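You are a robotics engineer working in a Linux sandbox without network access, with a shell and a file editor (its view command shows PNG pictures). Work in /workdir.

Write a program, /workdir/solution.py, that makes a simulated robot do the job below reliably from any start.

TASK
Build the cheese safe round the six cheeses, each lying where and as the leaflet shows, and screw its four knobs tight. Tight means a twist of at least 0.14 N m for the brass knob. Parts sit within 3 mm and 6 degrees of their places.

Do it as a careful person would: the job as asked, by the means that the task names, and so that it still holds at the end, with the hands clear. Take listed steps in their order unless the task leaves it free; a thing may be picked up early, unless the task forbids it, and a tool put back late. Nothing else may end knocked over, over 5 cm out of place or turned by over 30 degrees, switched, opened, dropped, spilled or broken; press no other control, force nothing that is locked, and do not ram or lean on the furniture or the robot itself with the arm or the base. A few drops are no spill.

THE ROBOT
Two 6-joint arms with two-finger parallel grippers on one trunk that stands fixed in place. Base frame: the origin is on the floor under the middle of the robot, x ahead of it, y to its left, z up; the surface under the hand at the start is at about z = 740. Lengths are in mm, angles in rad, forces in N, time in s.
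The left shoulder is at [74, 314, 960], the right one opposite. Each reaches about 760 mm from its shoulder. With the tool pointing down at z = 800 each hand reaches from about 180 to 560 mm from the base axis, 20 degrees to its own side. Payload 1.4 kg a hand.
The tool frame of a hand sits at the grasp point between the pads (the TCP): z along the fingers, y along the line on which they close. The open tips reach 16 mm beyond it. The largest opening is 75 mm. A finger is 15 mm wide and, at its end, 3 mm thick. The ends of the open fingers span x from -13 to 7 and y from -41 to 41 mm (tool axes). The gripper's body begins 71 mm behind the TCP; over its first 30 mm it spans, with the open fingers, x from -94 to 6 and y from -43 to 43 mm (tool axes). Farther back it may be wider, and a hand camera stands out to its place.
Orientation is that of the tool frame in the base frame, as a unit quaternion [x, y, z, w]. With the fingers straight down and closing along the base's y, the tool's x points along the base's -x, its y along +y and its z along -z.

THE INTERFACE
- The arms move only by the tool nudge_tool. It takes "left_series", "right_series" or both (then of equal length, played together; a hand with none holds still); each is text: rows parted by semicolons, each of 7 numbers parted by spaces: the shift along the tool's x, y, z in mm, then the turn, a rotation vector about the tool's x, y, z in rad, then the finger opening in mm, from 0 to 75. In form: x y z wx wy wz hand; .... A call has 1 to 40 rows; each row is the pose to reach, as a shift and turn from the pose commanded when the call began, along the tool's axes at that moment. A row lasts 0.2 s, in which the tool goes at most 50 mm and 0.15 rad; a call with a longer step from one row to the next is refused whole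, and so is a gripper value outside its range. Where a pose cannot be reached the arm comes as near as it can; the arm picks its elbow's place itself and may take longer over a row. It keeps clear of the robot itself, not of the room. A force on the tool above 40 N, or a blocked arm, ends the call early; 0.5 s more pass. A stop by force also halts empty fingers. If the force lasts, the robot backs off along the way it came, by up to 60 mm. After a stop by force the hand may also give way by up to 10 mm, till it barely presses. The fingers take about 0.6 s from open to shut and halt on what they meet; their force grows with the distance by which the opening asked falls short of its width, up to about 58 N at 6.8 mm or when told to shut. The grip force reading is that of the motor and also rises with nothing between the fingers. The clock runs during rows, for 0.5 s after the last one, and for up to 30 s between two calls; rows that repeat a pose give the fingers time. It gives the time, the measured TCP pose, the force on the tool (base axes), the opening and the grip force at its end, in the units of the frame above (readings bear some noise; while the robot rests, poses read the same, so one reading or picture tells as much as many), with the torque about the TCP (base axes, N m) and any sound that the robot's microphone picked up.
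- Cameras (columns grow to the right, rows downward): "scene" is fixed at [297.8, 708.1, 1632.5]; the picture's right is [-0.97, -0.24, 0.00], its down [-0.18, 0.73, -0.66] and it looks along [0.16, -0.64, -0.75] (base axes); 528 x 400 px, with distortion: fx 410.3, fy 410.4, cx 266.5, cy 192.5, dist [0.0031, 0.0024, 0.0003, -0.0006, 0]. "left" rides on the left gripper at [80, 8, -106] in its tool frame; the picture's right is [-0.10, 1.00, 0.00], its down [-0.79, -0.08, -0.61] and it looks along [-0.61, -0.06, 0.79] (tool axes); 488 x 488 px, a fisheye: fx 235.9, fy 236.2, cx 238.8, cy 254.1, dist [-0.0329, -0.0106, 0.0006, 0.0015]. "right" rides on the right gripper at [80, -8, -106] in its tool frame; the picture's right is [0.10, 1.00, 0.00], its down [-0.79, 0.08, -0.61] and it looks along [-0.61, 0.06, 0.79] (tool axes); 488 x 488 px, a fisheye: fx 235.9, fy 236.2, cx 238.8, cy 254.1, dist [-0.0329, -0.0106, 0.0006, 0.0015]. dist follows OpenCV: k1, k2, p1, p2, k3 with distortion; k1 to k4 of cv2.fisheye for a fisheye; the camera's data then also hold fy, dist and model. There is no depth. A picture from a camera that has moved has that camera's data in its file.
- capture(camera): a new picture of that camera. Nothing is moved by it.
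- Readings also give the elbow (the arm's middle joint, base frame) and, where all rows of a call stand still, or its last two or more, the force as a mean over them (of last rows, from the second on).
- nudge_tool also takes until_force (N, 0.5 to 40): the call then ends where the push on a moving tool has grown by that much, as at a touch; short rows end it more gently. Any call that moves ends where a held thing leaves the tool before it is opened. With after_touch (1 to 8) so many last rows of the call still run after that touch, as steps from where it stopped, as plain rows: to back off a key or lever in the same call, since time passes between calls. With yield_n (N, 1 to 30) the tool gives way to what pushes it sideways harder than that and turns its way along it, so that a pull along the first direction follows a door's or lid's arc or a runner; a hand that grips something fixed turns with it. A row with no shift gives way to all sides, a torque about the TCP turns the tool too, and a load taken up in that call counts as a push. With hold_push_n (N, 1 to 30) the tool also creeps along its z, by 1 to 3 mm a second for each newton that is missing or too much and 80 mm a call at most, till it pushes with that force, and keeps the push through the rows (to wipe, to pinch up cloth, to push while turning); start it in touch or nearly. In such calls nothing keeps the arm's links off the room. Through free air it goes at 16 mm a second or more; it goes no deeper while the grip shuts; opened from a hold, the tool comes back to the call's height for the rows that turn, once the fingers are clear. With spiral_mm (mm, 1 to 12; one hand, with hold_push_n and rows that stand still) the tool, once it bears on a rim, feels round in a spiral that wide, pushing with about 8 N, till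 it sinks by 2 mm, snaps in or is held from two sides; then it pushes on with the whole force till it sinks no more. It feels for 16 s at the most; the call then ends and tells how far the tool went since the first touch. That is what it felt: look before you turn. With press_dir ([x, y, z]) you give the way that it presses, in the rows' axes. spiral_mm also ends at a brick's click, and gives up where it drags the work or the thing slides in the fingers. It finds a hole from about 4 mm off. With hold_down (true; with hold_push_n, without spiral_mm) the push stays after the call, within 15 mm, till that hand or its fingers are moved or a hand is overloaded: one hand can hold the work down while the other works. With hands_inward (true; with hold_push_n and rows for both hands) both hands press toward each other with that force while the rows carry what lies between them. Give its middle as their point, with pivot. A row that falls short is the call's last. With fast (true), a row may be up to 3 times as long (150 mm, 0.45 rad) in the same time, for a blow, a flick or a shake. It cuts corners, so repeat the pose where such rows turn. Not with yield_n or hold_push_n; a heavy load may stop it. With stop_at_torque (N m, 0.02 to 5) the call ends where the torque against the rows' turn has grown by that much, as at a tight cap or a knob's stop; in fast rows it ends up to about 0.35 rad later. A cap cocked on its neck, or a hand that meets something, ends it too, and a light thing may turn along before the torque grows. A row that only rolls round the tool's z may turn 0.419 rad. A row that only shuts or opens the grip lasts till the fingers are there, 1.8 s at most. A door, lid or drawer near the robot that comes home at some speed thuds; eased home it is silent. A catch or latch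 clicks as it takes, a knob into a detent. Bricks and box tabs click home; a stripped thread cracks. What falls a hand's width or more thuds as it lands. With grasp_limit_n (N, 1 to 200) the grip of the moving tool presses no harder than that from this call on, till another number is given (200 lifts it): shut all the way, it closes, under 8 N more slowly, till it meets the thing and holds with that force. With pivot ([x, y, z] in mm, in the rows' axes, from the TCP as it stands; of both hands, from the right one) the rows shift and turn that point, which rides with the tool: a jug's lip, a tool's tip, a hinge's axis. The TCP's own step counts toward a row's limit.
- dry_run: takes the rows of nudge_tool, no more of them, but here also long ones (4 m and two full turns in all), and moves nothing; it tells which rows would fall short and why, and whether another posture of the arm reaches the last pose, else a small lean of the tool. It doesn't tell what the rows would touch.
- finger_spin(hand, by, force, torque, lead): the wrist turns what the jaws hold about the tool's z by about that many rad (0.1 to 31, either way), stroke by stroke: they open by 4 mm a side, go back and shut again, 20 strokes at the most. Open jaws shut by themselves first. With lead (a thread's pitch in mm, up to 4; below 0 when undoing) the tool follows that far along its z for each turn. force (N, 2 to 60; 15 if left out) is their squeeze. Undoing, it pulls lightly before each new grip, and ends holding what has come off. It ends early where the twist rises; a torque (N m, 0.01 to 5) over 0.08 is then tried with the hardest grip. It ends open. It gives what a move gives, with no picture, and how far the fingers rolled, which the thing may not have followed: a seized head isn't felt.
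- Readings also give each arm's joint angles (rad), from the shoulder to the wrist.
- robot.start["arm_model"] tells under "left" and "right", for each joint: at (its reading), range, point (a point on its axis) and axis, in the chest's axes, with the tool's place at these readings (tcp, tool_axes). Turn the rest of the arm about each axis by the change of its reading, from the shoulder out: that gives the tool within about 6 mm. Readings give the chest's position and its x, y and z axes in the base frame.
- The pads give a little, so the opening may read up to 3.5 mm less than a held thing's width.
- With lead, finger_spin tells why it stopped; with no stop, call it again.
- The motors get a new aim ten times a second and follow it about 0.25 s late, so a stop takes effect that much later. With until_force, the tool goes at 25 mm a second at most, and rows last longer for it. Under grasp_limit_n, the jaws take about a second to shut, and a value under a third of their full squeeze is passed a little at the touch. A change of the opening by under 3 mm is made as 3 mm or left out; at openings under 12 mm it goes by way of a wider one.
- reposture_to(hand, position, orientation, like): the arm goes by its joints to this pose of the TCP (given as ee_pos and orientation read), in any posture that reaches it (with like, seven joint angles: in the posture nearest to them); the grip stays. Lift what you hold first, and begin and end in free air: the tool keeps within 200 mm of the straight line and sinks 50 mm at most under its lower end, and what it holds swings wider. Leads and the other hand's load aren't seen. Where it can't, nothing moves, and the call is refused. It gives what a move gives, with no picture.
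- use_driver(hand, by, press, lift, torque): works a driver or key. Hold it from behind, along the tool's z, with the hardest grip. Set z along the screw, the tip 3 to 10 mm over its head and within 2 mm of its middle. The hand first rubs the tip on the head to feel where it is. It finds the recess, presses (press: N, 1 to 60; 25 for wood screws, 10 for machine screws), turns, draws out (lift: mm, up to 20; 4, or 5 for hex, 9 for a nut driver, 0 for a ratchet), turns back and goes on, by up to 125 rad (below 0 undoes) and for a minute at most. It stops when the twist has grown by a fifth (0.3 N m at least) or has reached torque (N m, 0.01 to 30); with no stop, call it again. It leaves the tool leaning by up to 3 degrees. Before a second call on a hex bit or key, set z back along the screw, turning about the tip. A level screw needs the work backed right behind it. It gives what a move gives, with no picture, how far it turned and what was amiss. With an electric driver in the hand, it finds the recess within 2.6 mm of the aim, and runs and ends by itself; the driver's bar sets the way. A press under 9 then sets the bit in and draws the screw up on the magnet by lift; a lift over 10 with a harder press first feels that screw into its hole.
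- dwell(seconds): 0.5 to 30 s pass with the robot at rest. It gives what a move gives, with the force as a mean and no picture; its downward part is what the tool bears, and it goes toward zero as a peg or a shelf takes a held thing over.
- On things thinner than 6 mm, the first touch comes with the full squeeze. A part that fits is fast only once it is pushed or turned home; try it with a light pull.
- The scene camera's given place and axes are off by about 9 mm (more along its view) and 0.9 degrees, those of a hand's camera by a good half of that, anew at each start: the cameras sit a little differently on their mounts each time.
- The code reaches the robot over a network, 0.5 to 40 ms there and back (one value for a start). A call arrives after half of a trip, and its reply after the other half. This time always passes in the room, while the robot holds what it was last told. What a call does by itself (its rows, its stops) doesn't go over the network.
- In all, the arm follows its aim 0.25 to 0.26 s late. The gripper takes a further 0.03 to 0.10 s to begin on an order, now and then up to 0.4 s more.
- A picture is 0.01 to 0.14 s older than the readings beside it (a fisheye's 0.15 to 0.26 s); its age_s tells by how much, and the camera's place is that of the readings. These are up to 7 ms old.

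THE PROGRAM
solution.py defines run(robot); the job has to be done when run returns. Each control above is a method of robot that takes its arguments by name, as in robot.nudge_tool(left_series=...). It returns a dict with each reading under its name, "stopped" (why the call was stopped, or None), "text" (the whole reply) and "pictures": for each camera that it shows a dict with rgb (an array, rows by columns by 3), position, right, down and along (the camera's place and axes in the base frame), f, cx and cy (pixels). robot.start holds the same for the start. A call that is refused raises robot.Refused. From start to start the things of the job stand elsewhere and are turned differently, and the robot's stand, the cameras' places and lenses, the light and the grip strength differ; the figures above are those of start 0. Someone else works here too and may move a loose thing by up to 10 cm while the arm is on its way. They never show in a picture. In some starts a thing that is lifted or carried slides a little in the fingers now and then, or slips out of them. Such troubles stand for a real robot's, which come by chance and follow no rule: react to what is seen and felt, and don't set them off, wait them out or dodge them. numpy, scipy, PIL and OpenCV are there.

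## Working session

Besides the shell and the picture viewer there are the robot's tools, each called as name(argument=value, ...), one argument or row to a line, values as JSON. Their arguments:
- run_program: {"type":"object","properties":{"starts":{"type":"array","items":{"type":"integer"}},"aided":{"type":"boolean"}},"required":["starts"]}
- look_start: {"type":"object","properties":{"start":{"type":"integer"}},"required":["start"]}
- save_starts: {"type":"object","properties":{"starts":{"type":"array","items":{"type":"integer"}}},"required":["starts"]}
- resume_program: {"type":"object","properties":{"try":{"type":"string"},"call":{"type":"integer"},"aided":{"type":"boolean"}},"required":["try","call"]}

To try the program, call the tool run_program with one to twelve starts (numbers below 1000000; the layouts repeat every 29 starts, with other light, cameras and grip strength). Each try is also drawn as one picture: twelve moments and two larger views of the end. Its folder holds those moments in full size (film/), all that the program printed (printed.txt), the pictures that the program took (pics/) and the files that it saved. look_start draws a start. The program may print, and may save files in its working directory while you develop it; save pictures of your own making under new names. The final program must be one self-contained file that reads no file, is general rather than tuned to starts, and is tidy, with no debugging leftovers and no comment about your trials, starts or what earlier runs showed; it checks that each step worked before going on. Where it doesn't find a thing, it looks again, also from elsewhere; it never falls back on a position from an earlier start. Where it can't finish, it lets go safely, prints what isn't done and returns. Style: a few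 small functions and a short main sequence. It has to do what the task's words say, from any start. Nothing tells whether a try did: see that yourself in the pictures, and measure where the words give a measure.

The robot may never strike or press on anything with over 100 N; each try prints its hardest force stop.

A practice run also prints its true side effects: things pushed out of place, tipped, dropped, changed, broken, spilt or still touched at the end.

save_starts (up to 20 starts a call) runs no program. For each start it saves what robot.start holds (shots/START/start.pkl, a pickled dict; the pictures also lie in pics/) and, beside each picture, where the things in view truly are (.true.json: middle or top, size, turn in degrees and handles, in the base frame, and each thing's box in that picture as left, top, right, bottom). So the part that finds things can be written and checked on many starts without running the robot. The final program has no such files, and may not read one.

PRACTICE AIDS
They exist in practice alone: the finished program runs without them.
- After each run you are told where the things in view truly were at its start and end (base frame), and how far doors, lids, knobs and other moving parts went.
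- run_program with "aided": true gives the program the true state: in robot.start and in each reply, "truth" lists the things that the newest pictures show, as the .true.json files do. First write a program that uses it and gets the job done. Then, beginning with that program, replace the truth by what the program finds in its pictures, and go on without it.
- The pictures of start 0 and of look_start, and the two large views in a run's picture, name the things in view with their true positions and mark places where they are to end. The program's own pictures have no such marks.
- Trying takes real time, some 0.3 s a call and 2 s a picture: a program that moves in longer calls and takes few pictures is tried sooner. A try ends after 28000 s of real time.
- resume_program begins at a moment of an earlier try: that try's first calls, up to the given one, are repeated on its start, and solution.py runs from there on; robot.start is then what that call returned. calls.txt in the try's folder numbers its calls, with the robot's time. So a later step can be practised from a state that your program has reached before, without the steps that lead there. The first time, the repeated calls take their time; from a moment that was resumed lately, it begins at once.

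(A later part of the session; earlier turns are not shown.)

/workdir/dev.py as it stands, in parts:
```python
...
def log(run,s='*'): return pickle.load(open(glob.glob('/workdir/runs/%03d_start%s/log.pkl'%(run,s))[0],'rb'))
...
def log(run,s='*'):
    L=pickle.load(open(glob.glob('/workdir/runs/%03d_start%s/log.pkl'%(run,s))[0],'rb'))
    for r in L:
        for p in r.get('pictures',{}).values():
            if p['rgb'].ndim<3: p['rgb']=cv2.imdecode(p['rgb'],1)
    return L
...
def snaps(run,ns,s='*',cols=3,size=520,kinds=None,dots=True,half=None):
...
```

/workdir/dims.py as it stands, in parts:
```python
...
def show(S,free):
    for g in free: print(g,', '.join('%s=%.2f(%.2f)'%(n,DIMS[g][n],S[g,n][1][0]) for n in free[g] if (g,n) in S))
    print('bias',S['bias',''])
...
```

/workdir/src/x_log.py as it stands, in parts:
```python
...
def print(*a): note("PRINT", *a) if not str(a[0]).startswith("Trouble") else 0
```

```bash
cd /workdir && export OMP_NUM_THREADS=1; cat > show.sh <<'EOF'
#!/bin/bash
# show.sh run start from to
awk -v a=$3 -v b=$4 '{n=substr($0,2,4)+0} n>=a && n<=b' /workdir/runs/$(printf %03d $1)_start$2/notes.txt | grep -vE "offers|aim anew|hauled" | sed 's/finger. [0-9./]* //g' | cut -c1-${W:-150}
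EOF
chmod +x show.sh; python - <<'EOF'
from dev import *
def tr(run,s,a,b,name,h):
    L=log(run,s)
    for r in L[a-1:b]:
        t=[(x['centre'],x['tilt']) for x in r.get('truth',[]) if name in x['name']]
        if h+'_width' in r: print(r['n'],r['t'],r[h+'_ee_pos'],r[h+'_width'],r[h+'_grip_force'],[l for l in r['text'].split('\n') if 'sound' in l or 'hear' in l or 'thud' in l],str(t)[:150])
tr(42,3,520,528,'post','left'); print()
tr(42,3,371,376,'log','left'); print()
tr(42,6,493,498,'post','left'); print()
tr(42,21,288,293,'log','right')
EOF
python -c "
from dev import *
snaps(42,[526,530],s=3,size=480,cols=2,half=243)"
```

```text
520 923.9 [492.1, 243.7, 854.1] 25.4 35.7 [] [([490.0, 291.0, 820.0], 0), ([493.0, 241.0, 821.0], 0), ([471.0, -144.0, 822.0], 0), ([321.0, -142.0, 822.0], 0)]
521 925.8 [492.0, 243.4, 877.2] 25.4 35.5 [] [([490.0, 291.0, 820.0], 0), ([493.0, 240.0, 843.0], 0), ([471.0, -144.0, 822.0], 0), ([321.0, -142.0, 822.0], 0)]
522 927.0 [490.6, 246.8, 901.9] 5.6 0.1 [] [([490.0, 291.0, 820.0], 0), ([493.0, 240.0, 821.0], 1), ([471.0, -144.0, 822.0], 0), ([321.0, -142.0, 822.0], 0)]
523 927.8 [490.9, 246.3, 901.5] 4.3 49.0 [] [([490.0, 291.0, 820.0], 0), ([492.0, 240.0, 821.0], 0), ([471.0, -144.0, 822.0], 0), ([321.0, -142.0, 822.0], 0)]
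524 928.7 [491.0, 246.3, 901.5] 4.3 49.2 [] [([490.0, 291.0, 820.0], 0), ([492.0, 240.0, 821.0], 0), ([471.0, -144.0, 822.0], 0), ([321.0, -142.0, 822.0], 0)]
525 935.8 [482.2, 416.3, 892.1] 4.3 48.8 [] [([494.0, 291.0, 820.0], 0), ([483.0, 411.0, 814.0], 5), ([471.0, -144.0, 822.0], 0), ([321.0, -142.0, 822.0], 0)]
527 938.5 [506.5, 401.7, 879.8] 4.6 49.8 [] [([494.0, 291.0, 820.0], 0), ([499.0, 402.0, 811.0], 20), ([471.0, -144.0, 822.0], 0), ([321.0, -142.0, 822.0], 0)]
528 939.4 [506.3, 401.7, 879.8] 4.6 49.5 [] [([494.0, 291.0, 820.0], 0), ([499.0, 402.0, 811.0], 20), ([471.0, -144.0, 822.0], 0), ([321.0, -142.0, 822.0], 0)]

371 696.8 [344.4, 329.6, 795.6] 31.2 6.2 [] [([339.0, 322.0, 786.0], 0)]
373 699.6 [427.9, 175.1, 865.7] 16.3 0.1 [] [([390.0, 287.0, 754.0], 0)]
374 700.3 [427.7, 175.1, 865.3] 0.0 0.0 [] [([390.0, 287.0, 754.0], 0)]
375 701.2 [428.2, 174.7, 865.6] 0.0 25.3 [] [([390.0, 287.0, 754.0], 0)]
376 702.2 [428.2, 174.7, 865.6] 8.0 0.0 [] [([390.0, 287.0, 754.0], 0)]

493 887.2 [443.3, 305.7, 899.0] 25.5 34.6 [] [([444.0, 312.0, 866.0], 0), ([320.0, -137.0, 822.0], 0), ([474.0, 61.0, 822.0], 0), ([470.0, -140.0, 822.0], 0)]
495 893.6 [342.2, 105.7, 889.7] 0.0 0.1 [] [([404.0, 102.0, 769.0], 77), ([320.0, -137.0, 822.0], 0), ([474.0, 61.0, 822.0], 0), ([470.0, -140.0, 822.0], 0)]
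496 894.3 [342.4, 106.0, 889.8] 0.0 0.0 [] [([404.0, 102.0, 769.0], 77), ([320.0, -137.0, 822.0], 0), ([474.0, 61.0, 822.0], 0), ([470.0, -140.0, 822.0], 0)]
497 895.2 [342.4, 106.0, 889.8] 0.0 0.1 [] [([404.0, 102.0, 769.0], 77), ([320.0, -137.0, 822.0], 0), ([474.0, 61.0, 822.0], 0), ([470.0, -140.0, 822.0], 0)]
498 896.2 [342.5, 106.2, 889.8] 8.0 0.1 [] [([404.0, 102.0, 769.0], 77), ([320.0, -137.0, 822.0], 0), ([474.0, 61.0, 822.0], 0), ([470.0, -140.0, 822.0], 0)]

288 524.4 [463.0, 56.9, 804.9] 30.7 7.6 [] [([468.0, 42.0, 784.0], 1)]
290 528.1 [432.6, -71.4, 885.1] 17.8 0.0 [] [([348.0, 25.0, 754.0], 0)]
291 528.8 [432.5, -71.3, 884.8] 7.4 0.0 [] [([348.0, 25.0, 754.0], 0)]
292 529.7 [432.4, -71.2, 884.9] 0.0 0.0 [] [([348.0, 25.0, 754.0], 0)]
293 530.6 [432.4, -71.2, 884.9] 8.1 0.0 [] [([348.0, 25.0, 754.0], 0)]
```

View /workdir/tmp/m.png

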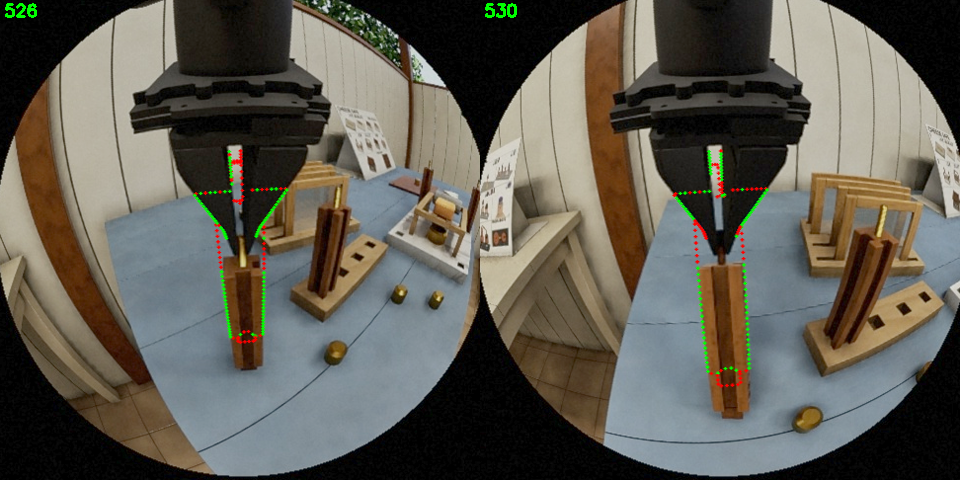

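```bash
cd /workdir && grep -E "PICK|RACK|TROUBLE|inspected|left at" runs/042_start10/notes.txt | sed -n '15,60p' | cut -c1-135; ./show.sh 42 10 303 322
```

```text
[ 210   392] PICK pyramid 1.17 left 12 tilt 20.0 w 46.0 [362.9 457.2] -> [407.5 -18.3 764.1  -0.1   0.  -15.1]
[ 233   449]   left at [-0.6 -0.6  0.1 -0.  -0.   0.3]
[ 233   449] RACK 56.6 11.2 [16.  0. 20.] r 89 -18
[ 255   491] PICK long 9.27 left 69 tilt 50.05 w 8 [624.8 242.1] -> [363. 458. 740.   0.   0.  90.]
[ 277   534]   left at [-0.7  1.4  0.1 -0.1  0.1  0.8]
[ 277   534] TROUBLE the white is out of reach
[ 277   534] PICK long 7.62 left 54 tilt 40.0 w 8 [590.5 228.3] -> [342. 248. 740.  -0.  -0. -90.]
[ 297   568]   left at [ 0.1 -0.7  0.   0.   0.   0.1]
[ 297   568] PICK white 20.8 left 54 tilt 55.0 w 46.0 [706.1 171.5] -> [ 552.  -88.  740.   -0.   -0. -120.]
[ 315   603] TROUBLE something is in the way of the left hand
[ 326   617]   left at [-1.1 -0.   0.1 -0.   0.   0.2]
[ 326   617] PICK white 1.64 right 181 tilt 30.0 w 46.0 [ 552.9 -108.1] -> [393.1 -68.6 764.3  -0.    0.1 -45.1]
[ 352   658]   left at [-0.9 -0.   0.1  0.   0.1  0.9]
[ 352   658] PICK yellow 1.69 left 5 tilt 30.0 w 46.0 [552.9 438.2] -> [ 419.9   31.6  764.3   -0.1   -0.  -105. ]
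[ 376   700]   left at [ 1.2 -0.6  0.3  0.1  0.   0.2]
[ 376   700] PICK pyramid 1.17 right 78 tilt 20.0 w 46.0 [404.2 -18.6] -> [406.2 -18.3 764.5  -0.1   0.1 -14.9]
[ 397   735]   left at [ 0.3 -0.   0.1  0.  -0.   0.2]
[ 401   743]   inspected ('pyramid', array([ -1.5,  -0.9, -89.6])) ('white', array([ -51.4,    0. , -120.3])) ('yellow', array([  50.8,
[ 401   743] PICK yellow 1.83 right 15 tilt 20.0 w 46.0 [417.3  30.8] -> [ 419.5   31.4  764.6   -0.1   -0.1 -104.9]
[ 425   775]   left at [ 0.7  0.6 -0.2  0.1 -0.  -0.1]
[ 429   783]   inspected ('pyramid', array([ -1.9,  -1.1, -90.4])) ('white', array([ -51.6,   -0.1, -120. ])) ('yellow', array([  51.8,
[ 429   783] PICK shelf 1.39 right 15 tilt 20.0 w 49.0 [ 367.1 -296.8] -> [ 406.1  -18.9  764.7   -0.1   -0.1 -104.9]
[ 449   819]   left at [-0.1  0.3 -0.2  0.  -0.   0.1]
[ 449   819] PICK heart 1.23 right 45 tilt 20.0 w 50.0 [ 361.5 -466.1] -> [392.8 -69.  820.9  -0.1   0.1  75.1]
[ 474   854]   left at [ 0.   1.4  0.1 -0.  -0.   0.5]
[ 474   854] PICK log 3.6 right 203 tilt 30.0 w 32 [ 530.7 -552.2] -> [406.3 -18.7 820.7  -0.1   0.1  75.1]
[ 499   889]   left at [ 0.2  0.7 -0.3  0.1  0.   0. ]
[ 499   889] PICK square 2.29 left 105 tilt 0.0 w 46.0 [448.6 501. ] -> [419.8  31.7 820.6  -0.    0.2 165.1]
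[ 523   929]   left at [ 0.2  1.   0.1 -0.2 -0.   0.3]
[ 527   940]   inspected ('heart', array([-51.6,   0.3,   0.5])) ('log', array([-3.3,  1.9, -2.3])) ('square', array([51.1, -0.9, 89.8]
[ 527   940] PICK log 13.43 right 172 tilt 10.0 w 32 [403.6 -20.8] -> [406.3 -18.1 820.7  -0.2   0.1  75.2]
[ 551   978]   left at [ 0.1  0.8 -0.4  0.   0.  -0.1]
[ 556   994]   inspected ('heart', array([-51.6,   0. ,   0.4])) ('log', array([-1.1,  1. ,  0.5])) ('square', array([51.3, -1. , 90.1]
[ 556   994] PICK post 2.87 left 39 tilt 40.0 w 26.0 [428.1 337.9] -> [ 453.2 -134.1  765.    -0.2    0.1   75.2]
[ 569  1022] TROUBLE the base is not where it was
[ 643  1212]   left at [ 0.6  0.3  0.1  0.   0.1 -0.1]
[ 305   584]   at grasp [ 1.9  2.3  1.1 -0.6 -0.2 -0.4] lag [-1.5   5.11 -8.89]
[ 306   586]   grip 44.8 5.9 [-1.4   5.31 -9.08]
[ 309   590]   see left 0.52: white 0.63/57 WIDE4 0.41
[ 309   590]   in hand [ 3.39  0.12  4.41 -0.31 12.98  0.74] lag [ 0.24 -0.14  2.56] 44.8 6.0
[ 311   597]   see left 0.30: white 0.42/28 WIDE3 0.28
[ 315   603] TROUBLE something is in the way of the left hand
[ 318   608]   see left 0.53: white 0.64/66 WIDE1 0.41
[ 322   613]   over [ 0.   0.3  2.9  0.1 -0.  -0. ]
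```

```bash
cd /workdir && wc -l src/*.py && cat src/a_*.py src/b_*.py
```

```text
   145 src/a_math.py
   199 src/b_shapes.py
   330 src/c_belief.py
   165 src/d_find.py
   147 src/e_motion.py
   168 src/f_plan.py
   392 src/g_job.py
   520 src/h_main.py
    18 src/x2.py
     8 src/x3.py
    65 src/x_log.py
  2157 total
"""Builds the cheese safe with two arms, guided by the hand cameras.

Every part has a model. Its edges are fitted to each picture in one filter, which also learns the errors of the
arms and the camera mounts. Grasps and paths are planned on these models. Lengths are in mm, angles in rad.
"""
import itertools
from collections import namedtuple

import cv2
import numpy as np
from scipy.spatial import ConvexHull
from scipy.spatial.transform import Rotation

EX, EY, EZ = np.eye(3)
DEG = np.pi / 180
TABLE = 740.0


# ---------------------------------------------------------------- poses

def unit(v):
    return v / (np.linalg.norm(v, axis=-1, keepdims=True) + 1e-12)


def rot(v):
    return cv2.Rodrigues(np.asarray(v, float))[0]


def rotvec(R):
    return Rotation.from_matrix(R).as_rotvec()


def pose(p=(0, 0, 0), R=None):
    T = np.eye(4)
    T[:3, 3] = p
    if R is not None:
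        T[:3, :3] = R
    return T


def flat(x, y, z, yaw=0.0):
    return pose((x, y, z), rot(yaw * EZ))


def twist(x):
    return pose(x[:3], rot(x[3:]))


def inv(T):
    return pose(-T[:3, :3].T @ T[:3, 3], T[:3, :3].T)


def apply(T, P):
    return np.asarray(P, float) @ T[:3, :3].T + T[:3, 3]


def shifted(T, by):
    T = T.copy()
    T[..., :3, 3] += by
    return T


def yaw_of(T):
    return np.arctan2(T[1, 0], T[0, 0])


def gap(A, B):
    """The distance and the angle between two poses."""
    return np.linalg.norm(A[:3, 3] - B[:3, 3]), np.arccos(np.clip((np.sum(A[:3, :3] * B[:3, :3]) - 1) / 2, -1, 1))


def between(A, B, part):
    return pose(A[:3, 3] + (B[:3, 3] - A[:3, 3]) * part, rot(rotvec(B[:3, :3] @ A[:3, :3].T) * part) @ A[:3, :3])


# ---------------------------------------------------------------- arm kinematics

SIDE = {"left": 1.0, "right": -1.0}
Q_LOW = np.array([-2.583, -1.536, 0.035, -1.536, 0.035, -2.059])
Q_HIGH = np.array([3.019, 2.059, 3.054, 1.536, 3.107, 2.059])
UPPER, FORE, FORE_BEND = 264.0, np.hypot(245.0, 60.0), np.arctan2(60.0, 245.0)
DOWN = np.diag([-1.0, 1.0, -1.0])
STIFFNESS = np.array([230, 200, 220, 19, 12, 10])  # of the joints, in N m / rad


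def chain(side, q):
    """Joint points, joint axes and tool pose for six joint angles."""
    links = (((60, 300 * side, 960), -side * EZ, q[0]), ((20, 0, 0), EY, q[1]), ((0, 0, 264), EY, q[2] - np.pi / 2),
             ((245, 0, 60), EY, q[3] - np.pi / 2), ((0, 0, -74), side * EX, q[4] - np.pi / 2),
             ((0, 0, 0), side * EZ, q[5]))
    p, R, points, axes = np.zeros(3), np.eye(3), [], []
    for step, axis, angle in links:
        p = p + R @ step
        points.append(p)
        axes.append(R @ axis)
        R = R @ rot(axis * angle)
    return np.array(points), np.array(axes), pose(p + R @ (-44.0, 0, -166.3), R @ DOWN)


def fk(side, q):
    return chain(side, q)[2]


def ik(side, T):
    """Joint angles (elbow up) for one or many tool poses; the arm is straight for those beyond its reach."""
    x, y, z = (T[..., :3, i] for i in range(3))
    wrist = T[..., :3, 3] - 44.0 * x - 166.3 * z - (60, 300 * side, 960)
    turn = np.arctan2(wrist[..., 1], wrist[..., 0])
    ahead, across = (np.stack([np.cos(a), np.sin(a), 0 * a], -1) for a in (turn, turn + np.pi / 2))
    swing = np.arcsin(np.clip(np.sum(across * z, -1), -1, 1))
    pitch = np.arctan2(-np.sum(ahead * z, -1), -z[..., 2])
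    roll = np.arctan2(-np.sum(across * x, -1), np.sum(across * y, -1))
    out, up = np.sum(ahead * wrist, -1) - 20 + 74 * np.sin(pitch), wrist[..., 2] + 74 * np.cos(pitch)
    bend = np.arccos(np.clip((out ** 2 + up ** 2 - UPPER ** 2 - FORE ** 2) / (2 * UPPER * FORE), -1, 1))
    shoulder = np.arctan2(out, up) - np.arctan2(FORE * np.sin(bend), UPPER + FORE * np.cos(bend))
    elbow = bend + FORE_BEND
    return np.stack([-side * turn, shoulder, elbow, pitch - shoulder - elbow + np.pi, side * swing + np.pi / 2,
                     side * roll], -1)


def leeway(q):
    """How far joint angles lie inside their limits; 100 mm short of full stretch counts as 1 rad."""
    spare = (UPPER + FORE) * (1 - np.cos(np.maximum(q[..., 2] - FORE_BEND, 0) / 2))
    return np.minimum(np.minimum(q - Q_LOW, Q_HIGH - q).min(-1), spare / 100)


def motions(points, axes, T):
    """How the tool shifts and turns with each joint."""
    return np.hstack([np.cross(axes, T[:3, 3] - points), axes]).T


def gravity(points, axes, T):
    """The torque of the arm's own weight at each joint (N m)."""
    centres = np.array([(points[1] + points[2]) / 2, (points[2] + points[3]) / 2, (points[3] + points[4]) / 2,
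                        *apply(T, [(-44, 0, -150), (-40, 0, -90)])])
    lever = (centres[None] - points[:, None]) * np.triu(np.ones((6, 6)))[:, 1:, None]
    moment = np.array([1.24, 0.85, 0.46, 0.35, 0.6]) @ lever * 9.81e-3
    return moment[:, 0] * axes[:, 1] - moment[:, 1] * axes[:, 0]


def tool_frame(yaw, tilt=0.0, lean=0.0):
    """Fingers down with the camera behind them as seen along `yaw`, the tips swung ahead and to the left."""
    return rot(yaw * EZ) @ rot(-tilt * EY) @ rot(lean * EX) @ DOWN


# ---------------------------------------------------------------- shapes

# The tone of a top face (log brightness, log red over blue, greenness), then how much each of these varies.
PAINTS = {
    "table": (4.75, -0.25, 0.02, 0.45, 0.12, 0.04), "marble": (5.33, 0.1, 0.02, 0.3, 0.11, 0.04),
    "mat": (5.15, 0.68, 0.21, 0.3, 0.2, 0.07), "hole": (3.9, 0.35, 0.05, 0.6, 0.4, 0.1),
    "pine": (4.85, 0.8, 0.11, 0.42, 0.25, 0.06), "teak": (4.3, 1.2, 0.03, 0.42, 0.33, 0.12),
    "brass": (4.4, 1.2, 0.33, 0.7, 0.4, 0.15), "white": (5.45, 0.13, 0.03, 0.3, 0.13, 0.04),
    "yellow": (5.0, 1.2, 0.39, 0.35, 0.28, 0.08), "orange": (5.05, 1.05, 0.2, 0.35, 0.28, 0.07),
    "grey": (5.15, 0.09, 0.01, 0.3, 0.11, 0.04), "black": (3.6, 0.2, 0.02, 0.55, 0.25, 0.07),
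    "vague": (4.7, 0.2, 0.04, 0.6, 0.5, 0.1)}
PAINT = {name: i for i, name in enumerate(PAINTS)}
TONES = np.array(list(PAINTS.values()))


def rect(a, b, x=0.0, y=0.0):
    return np.array([(-a, -b), (a, -b), (a, b), (-a, b)]) + (x, y)


def disc(r, x=0.0, y=0.0, n=20):
    a = np.arange(n) * 2 * np.pi / n
    return np.column_stack([np.cos(a), np.sin(a)]) * r * (1 + 3.3 / n ** 2) + (x, y)


def rounded(a, r):
    arcs = [k * np.pi / 2 + np.linspace(np.pi, 1.5 * np.pi, 4) for k in range(4)]
    return np.vstack([c + r * np.column_stack([np.cos(t), np.sin(t)]) for c, t in zip(rect(a - r, a - r), arcs)])


class Solid:
    """A body lofted through counter-clockwise outlines at rising heights; one outline alone makes a marking."""

    def __init__(self, paint, *levels, at=np.eye(4)):
        self.paint = PAINT[paint]
        self.rings = apply(at, [np.column_stack([outline, np.full(len(outline), z)]) for z, outline in levels])
        self.up = at[:3, 2]
        corners = self.rings.reshape(-1, 3)
        hull = ConvexHull(corners if len(levels) > 1 else np.vstack([corners, corners - 0.1 * self.up]))
        self.planes = hull.equations[np.unique(hull.equations.round(3) + 0.0, axis=0, return_index=True)[1]]
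        self.centre = (corners.min(0) + corners.max(0)) / 2
        self.radius = np.linalg.norm(corners - self.centre, axis=1).max()

    def edges(self):
        """Start, end, and the normals of the faces on the left and on the right of each edge."""
        ring, after = self.rings, np.roll(self.rings, -1, 1)
        walls = unit(np.cross(after[1:] - ring[:-1], ring[1:] - after[:-1]))
        cap = np.broadcast_to(self.up, ring[:1].shape)
        faces = np.concatenate([-cap, walls, cap])
        around = np.stack([ring, after, faces[1:], faces[:-1]], 2).reshape(-1, 4, 3)
        upward = np.stack([ring[:-1], ring[1:], np.roll(walls, 1, 1), walls], 2).reshape(-1, 4, 3)
        edges = np.concatenate([around, upward])
        return edges[np.sum(np.cross(edges[:, 2], edges[:, 3]) * (edges[:, 1] - edges[:, 0]), 1) > -1e-6]

    def distance(self, P):
        return (P @ self.planes[:, :3].T + self.planes[:, 3]).max(-1)

    def hit(self, origin, rays):
        """How far each ray goes till it meets the body's hull, and the normal there."""
        along = rays @ self.planes[:, :3].T + 1e-12
        t = -(self.planes[:, :3] @ origin + self.planes[:, 3]) / along
        entry = np.where(along < 0, t, -np.inf)
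        near = entry.max(1)
        met = (near > 0) & (near < np.where(along > 0, t, np.inf).min(1))
        return np.where(met, near, np.inf), self.planes[entry.argmax(1), :3]


def prism(paint, outline, low, high):
    return Solid(paint, (low, outline), (high, outline))


class Shape:
    """Solids with points spread along their edges."""

    def __init__(self, solids, step=4.0, sharp=0.8):
        self.solids, rows = solids, []
        for k, solid in enumerate(solids):
            for a, b, left, right in solid.edges():
                length = np.linalg.norm(b - a)
                n = max(int(length / step), int(length > 1.4))
                rows += [(*(a + (b - a) * (i + 0.5) / n), *unit(b - a), *left, *right, k) for i in range(n)]
        rows = np.array(rows)
        for k, solid in enumerate(solids):
            aside = 0.4 * (rows[:, 6:9] - rows[:, 9:12])
            seam = np.minimum(solid.distance(rows[:, :3] + aside), solid.distance(rows[:, :3] - aside)) < 0
            same = [j != k and solids[j].paint == solid.paint for j in rows[:, 12].astype(int)]
            rows = rows[~(seam & same)]
        self.points, self.along, self.left, self.right = (rows[:, i:i + 3] for i in (0, 3, 6, 9))
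        self.solid, self.crease = rows[:, 12].astype(int), np.sum(self.left * self.right, 1) < sharp
        self.paint = np.array([s.paint for s in solids])[self.solid]
        self.low, self.high = self.points.min(0), self.points.max(0)
        cloud = np.vstack([s.rings.reshape(-1, 3) for s in solids] + [self.points])
        self.cloud = cloud[np.unique(cloud // 5, axis=0, return_index=True)[1]]

    def distance(self, P):
        return np.min([s.distance(P) for s in self.solids if len(s.rings) > 1], 0)


CORNERS = rect(100.0, 75.0)
BASE_TOP, POST_HEIGHT, TENON, STUD, ROOF_THICK, PANEL_HEIGHT, SHELF_TOP, KNOB_HEIGHT = 24, 110, 15, 22, 10, 108, 56, 22
RACK_TOP, POST_RACK_TOP = 20, 22


def base_shape(half=120, half_y=95, socket=8.8, mat=24.9, pitch=52.3, cx=100, cy=75, top=BASE_TOP):
    return Shape([prism("marble", rect(half, half_y), 0, top)]
                 + [Solid("hole", (top + 0.1, rect(socket, socket, *c))) for c in rect(cx, cy)]
                 + [Solid("mat", (top + 0.2, disc(mat, x, n=28))) for x in (-pitch, 0, pitch)], 5)


def post_shape(half=13, groove=4.9, floor=6.8, height=POST_HEIGHT, stud=2.9, tip=STUD, tenon=7.5, depth=TENON):
    a, g, f = half, groove, floor
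    blocks = ((-a, -a, f, f), (f, -a, a, -g), (-a, f, -g, a), (g, g, a, a))
    return Shape([prism("teak", [(x, y), (X, y), (X, Y), (x, Y)], 0, height) for x, y, X, Y in blocks]
                 + [prism("teak", rect(tenon, tenon), -depth, 0), prism("brass", disc(stud, n=10), height, height + tip)], 3.5)


def panel_shape(half, bar=13, thick=4, height=PANEL_HEIGHT, stile=14):
    inner = half - stile
    return Shape([prism("pine", rect(stile / 2, thick, s * (half - stile / 2)), 0, height) for s in (-1, 1)]
                 + [prism("pine", rect(inner, thick), z, z + bar) for z in (0, height - bar)]
                 + [prism("vague", rect(inner, 0.3), bar, height - bar)], 5)


def shelf_shape(half=85, half_y=60, slat=6.75, thick=11.6, rail=9.5, drop=11.6, leg=10, top=SHELF_TOP):
    ys = np.linspace(slat - half_y, half_y - slat, 4)
    return Shape([prism("pine", rect(half, slat, 0, y), top - thick, top) for y in ys]
                 + [prism("pine", rect(rail / 2, half_y, s * (half - rail / 2)), top - drop, top) for s in (-1, 1)]
                 + [prism("pine", rect(leg / 2, leg / 2, *c), 0, top - drop)
                    for c in rect(half - leg / 2, half_y - leg / 2)], 5)


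def roof_shape(half=116, half_y=91, thick=ROOF_THICK, hole=4.5, handle=11.8, top=37, bevel=2.6, cx=100, cy=75):
    return Shape([prism("teak", rect(half, half_y), 0, thick),
                  Solid("pine", (thick, disc(handle)), (top - bevel, disc(handle)), (top, disc(handle - bevel)))]
                 + [Solid("hole", (thick + 0.1, disc(hole, *c, n=12))) for c in rect(cx, cy)], 5)


def round_shape(paint, r, height, bevel, drop, foot=3.0):
    return Shape([Solid(paint, (0, disc(r - foot)), (foot, disc(r)), (height - drop, disc(r)),
                        (height, disc(r - bevel)))], 3)


def square_shape(half=23, r=6.5, height=24.3, bevel=3):
    return Shape([Solid("orange", (0, rounded(half - bevel, r - bevel)), (bevel, rounded(half, r)),
                        (height - bevel, rounded(half, r)), (height, rounded(half - bevel, r - bevel)))], 3)


def pyramid_shape(half=23.1, r=6.1, top=12, height=37.3, skirt=11.4, r2=3.1):
    return Shape([Solid("grey", (0, rounded(half, r)), (skirt, rounded(half, r)), (height, rounded(top, r2)))], 3, 0.94)


def heart_shape(half=24.8, long=45, height=24):
    t = -np.arange(32) * np.pi / 16
    y = 13 * np.cos(t) - 5 * np.cos(2 * t) - 2 * np.cos(3 * t) - np.cos(4 * t)
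    outline = np.column_stack([half * np.sin(t) ** 3, (y + 2.54) * long / 28.92])
    return Shape([prism("white", outline, 0, height)], 3)


def log_shape(r=16, half=36, height=29, bevel=2.7, mid=13):
    def section(radius):
        return np.clip(disc(radius, 0, mid, 14), (-99, 0), (99, height - r + radius))
    return Shape([Solid("grey", (-half, section(r - bevel)), (bevel - half, section(r)), (half - bevel, section(r)),
                        (half, section(r - bevel)), at=pose(R=rot(np.pi / 2 * EX)))], 3)


def post_rack_shape(half=100, half_y=28, top=POST_RACK_TOP, socket=8.8):
    return Shape([prism("pine", rect(half, half_y), 0, top)]
                 + [Solid("hole", (top + 0.1, rect(socket, socket, x))) for x in (-75, -25, 25, 75)], 5)


def panel_rack_shape(half=102.5, half_y=76, top=RACK_TOP, slot=94.6, wide=5):
    return Shape([prism("pine", rect(half, half_y), 0, top)]
                 + [Solid("hole", (top + 0.1, rect(slot, wide, 0, y))) for y in (-57, -19, 19, 57)], 6)


def finger_shape(side, n0=6.0, f0=-6.9, t0=2.8, n1=6.25, t1=7.55, z1=-11.4, n2=6.45, t2=19.2, z2=-40, slope=0.84, back=0.03, p0=0.15):
    def level(z, near, thick):
        far, pad = f0 - slope * (16 - z), p0 + back * (16 - z)
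        outline = np.array([(far, pad), (near, pad), (near, thick), (far, thick)]) * (1, side)
        return z, outline[::side]
    return Shape([Solid("black", level(z1, n1, t1), level(16, n0, t0)), Solid("black", level(z2, n2, t2), level(z1, n1, t1)),
                  Solid("vague", level(-69, 7, 25), level(-52, 7, 25), level(z2 + 1, n2, t2 - 0.5))], 2.0)


def palm_shape():
    return Shape([prism("vague", rect(51, 45, -44), -90, -63), prism("vague", disc(32, -44, n=10), -200, -90),
                  prism("vague", rect(15, 15, 89), -140, -122), prism("vague", rect(8, 15, 80), -122, -104),
                  prism("vague", rect(47, 5, 35), -140, -120)]
                 + [Solid("vague", (-62.5, rect(51, y, -44))) for y in (10, 28)], 6)


SHAPES = {
    "base": base_shape(), "post": post_shape(), "short": panel_shape(67), "long": panel_shape(92),
    "shelf": shelf_shape(), "roof": roof_shape(), "knob": round_shape("brass", 11, KNOB_HEIGHT, 4, 4, 0.5),
    "white": round_shape("white", 23, 34, 4, 4), "yellow": round_shape("yellow", 23, 26, 4, 4),
    "square": square_shape(), "pyramid": pyramid_shape(), "heart": heart_shape(), "log": log_shape(),
    "post rack": post_rack_shape(), "panel rack": panel_rack_shape(),
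    "finger+": finger_shape(1), "finger-": finger_shape(-1), "palm": palm_shape()}
```

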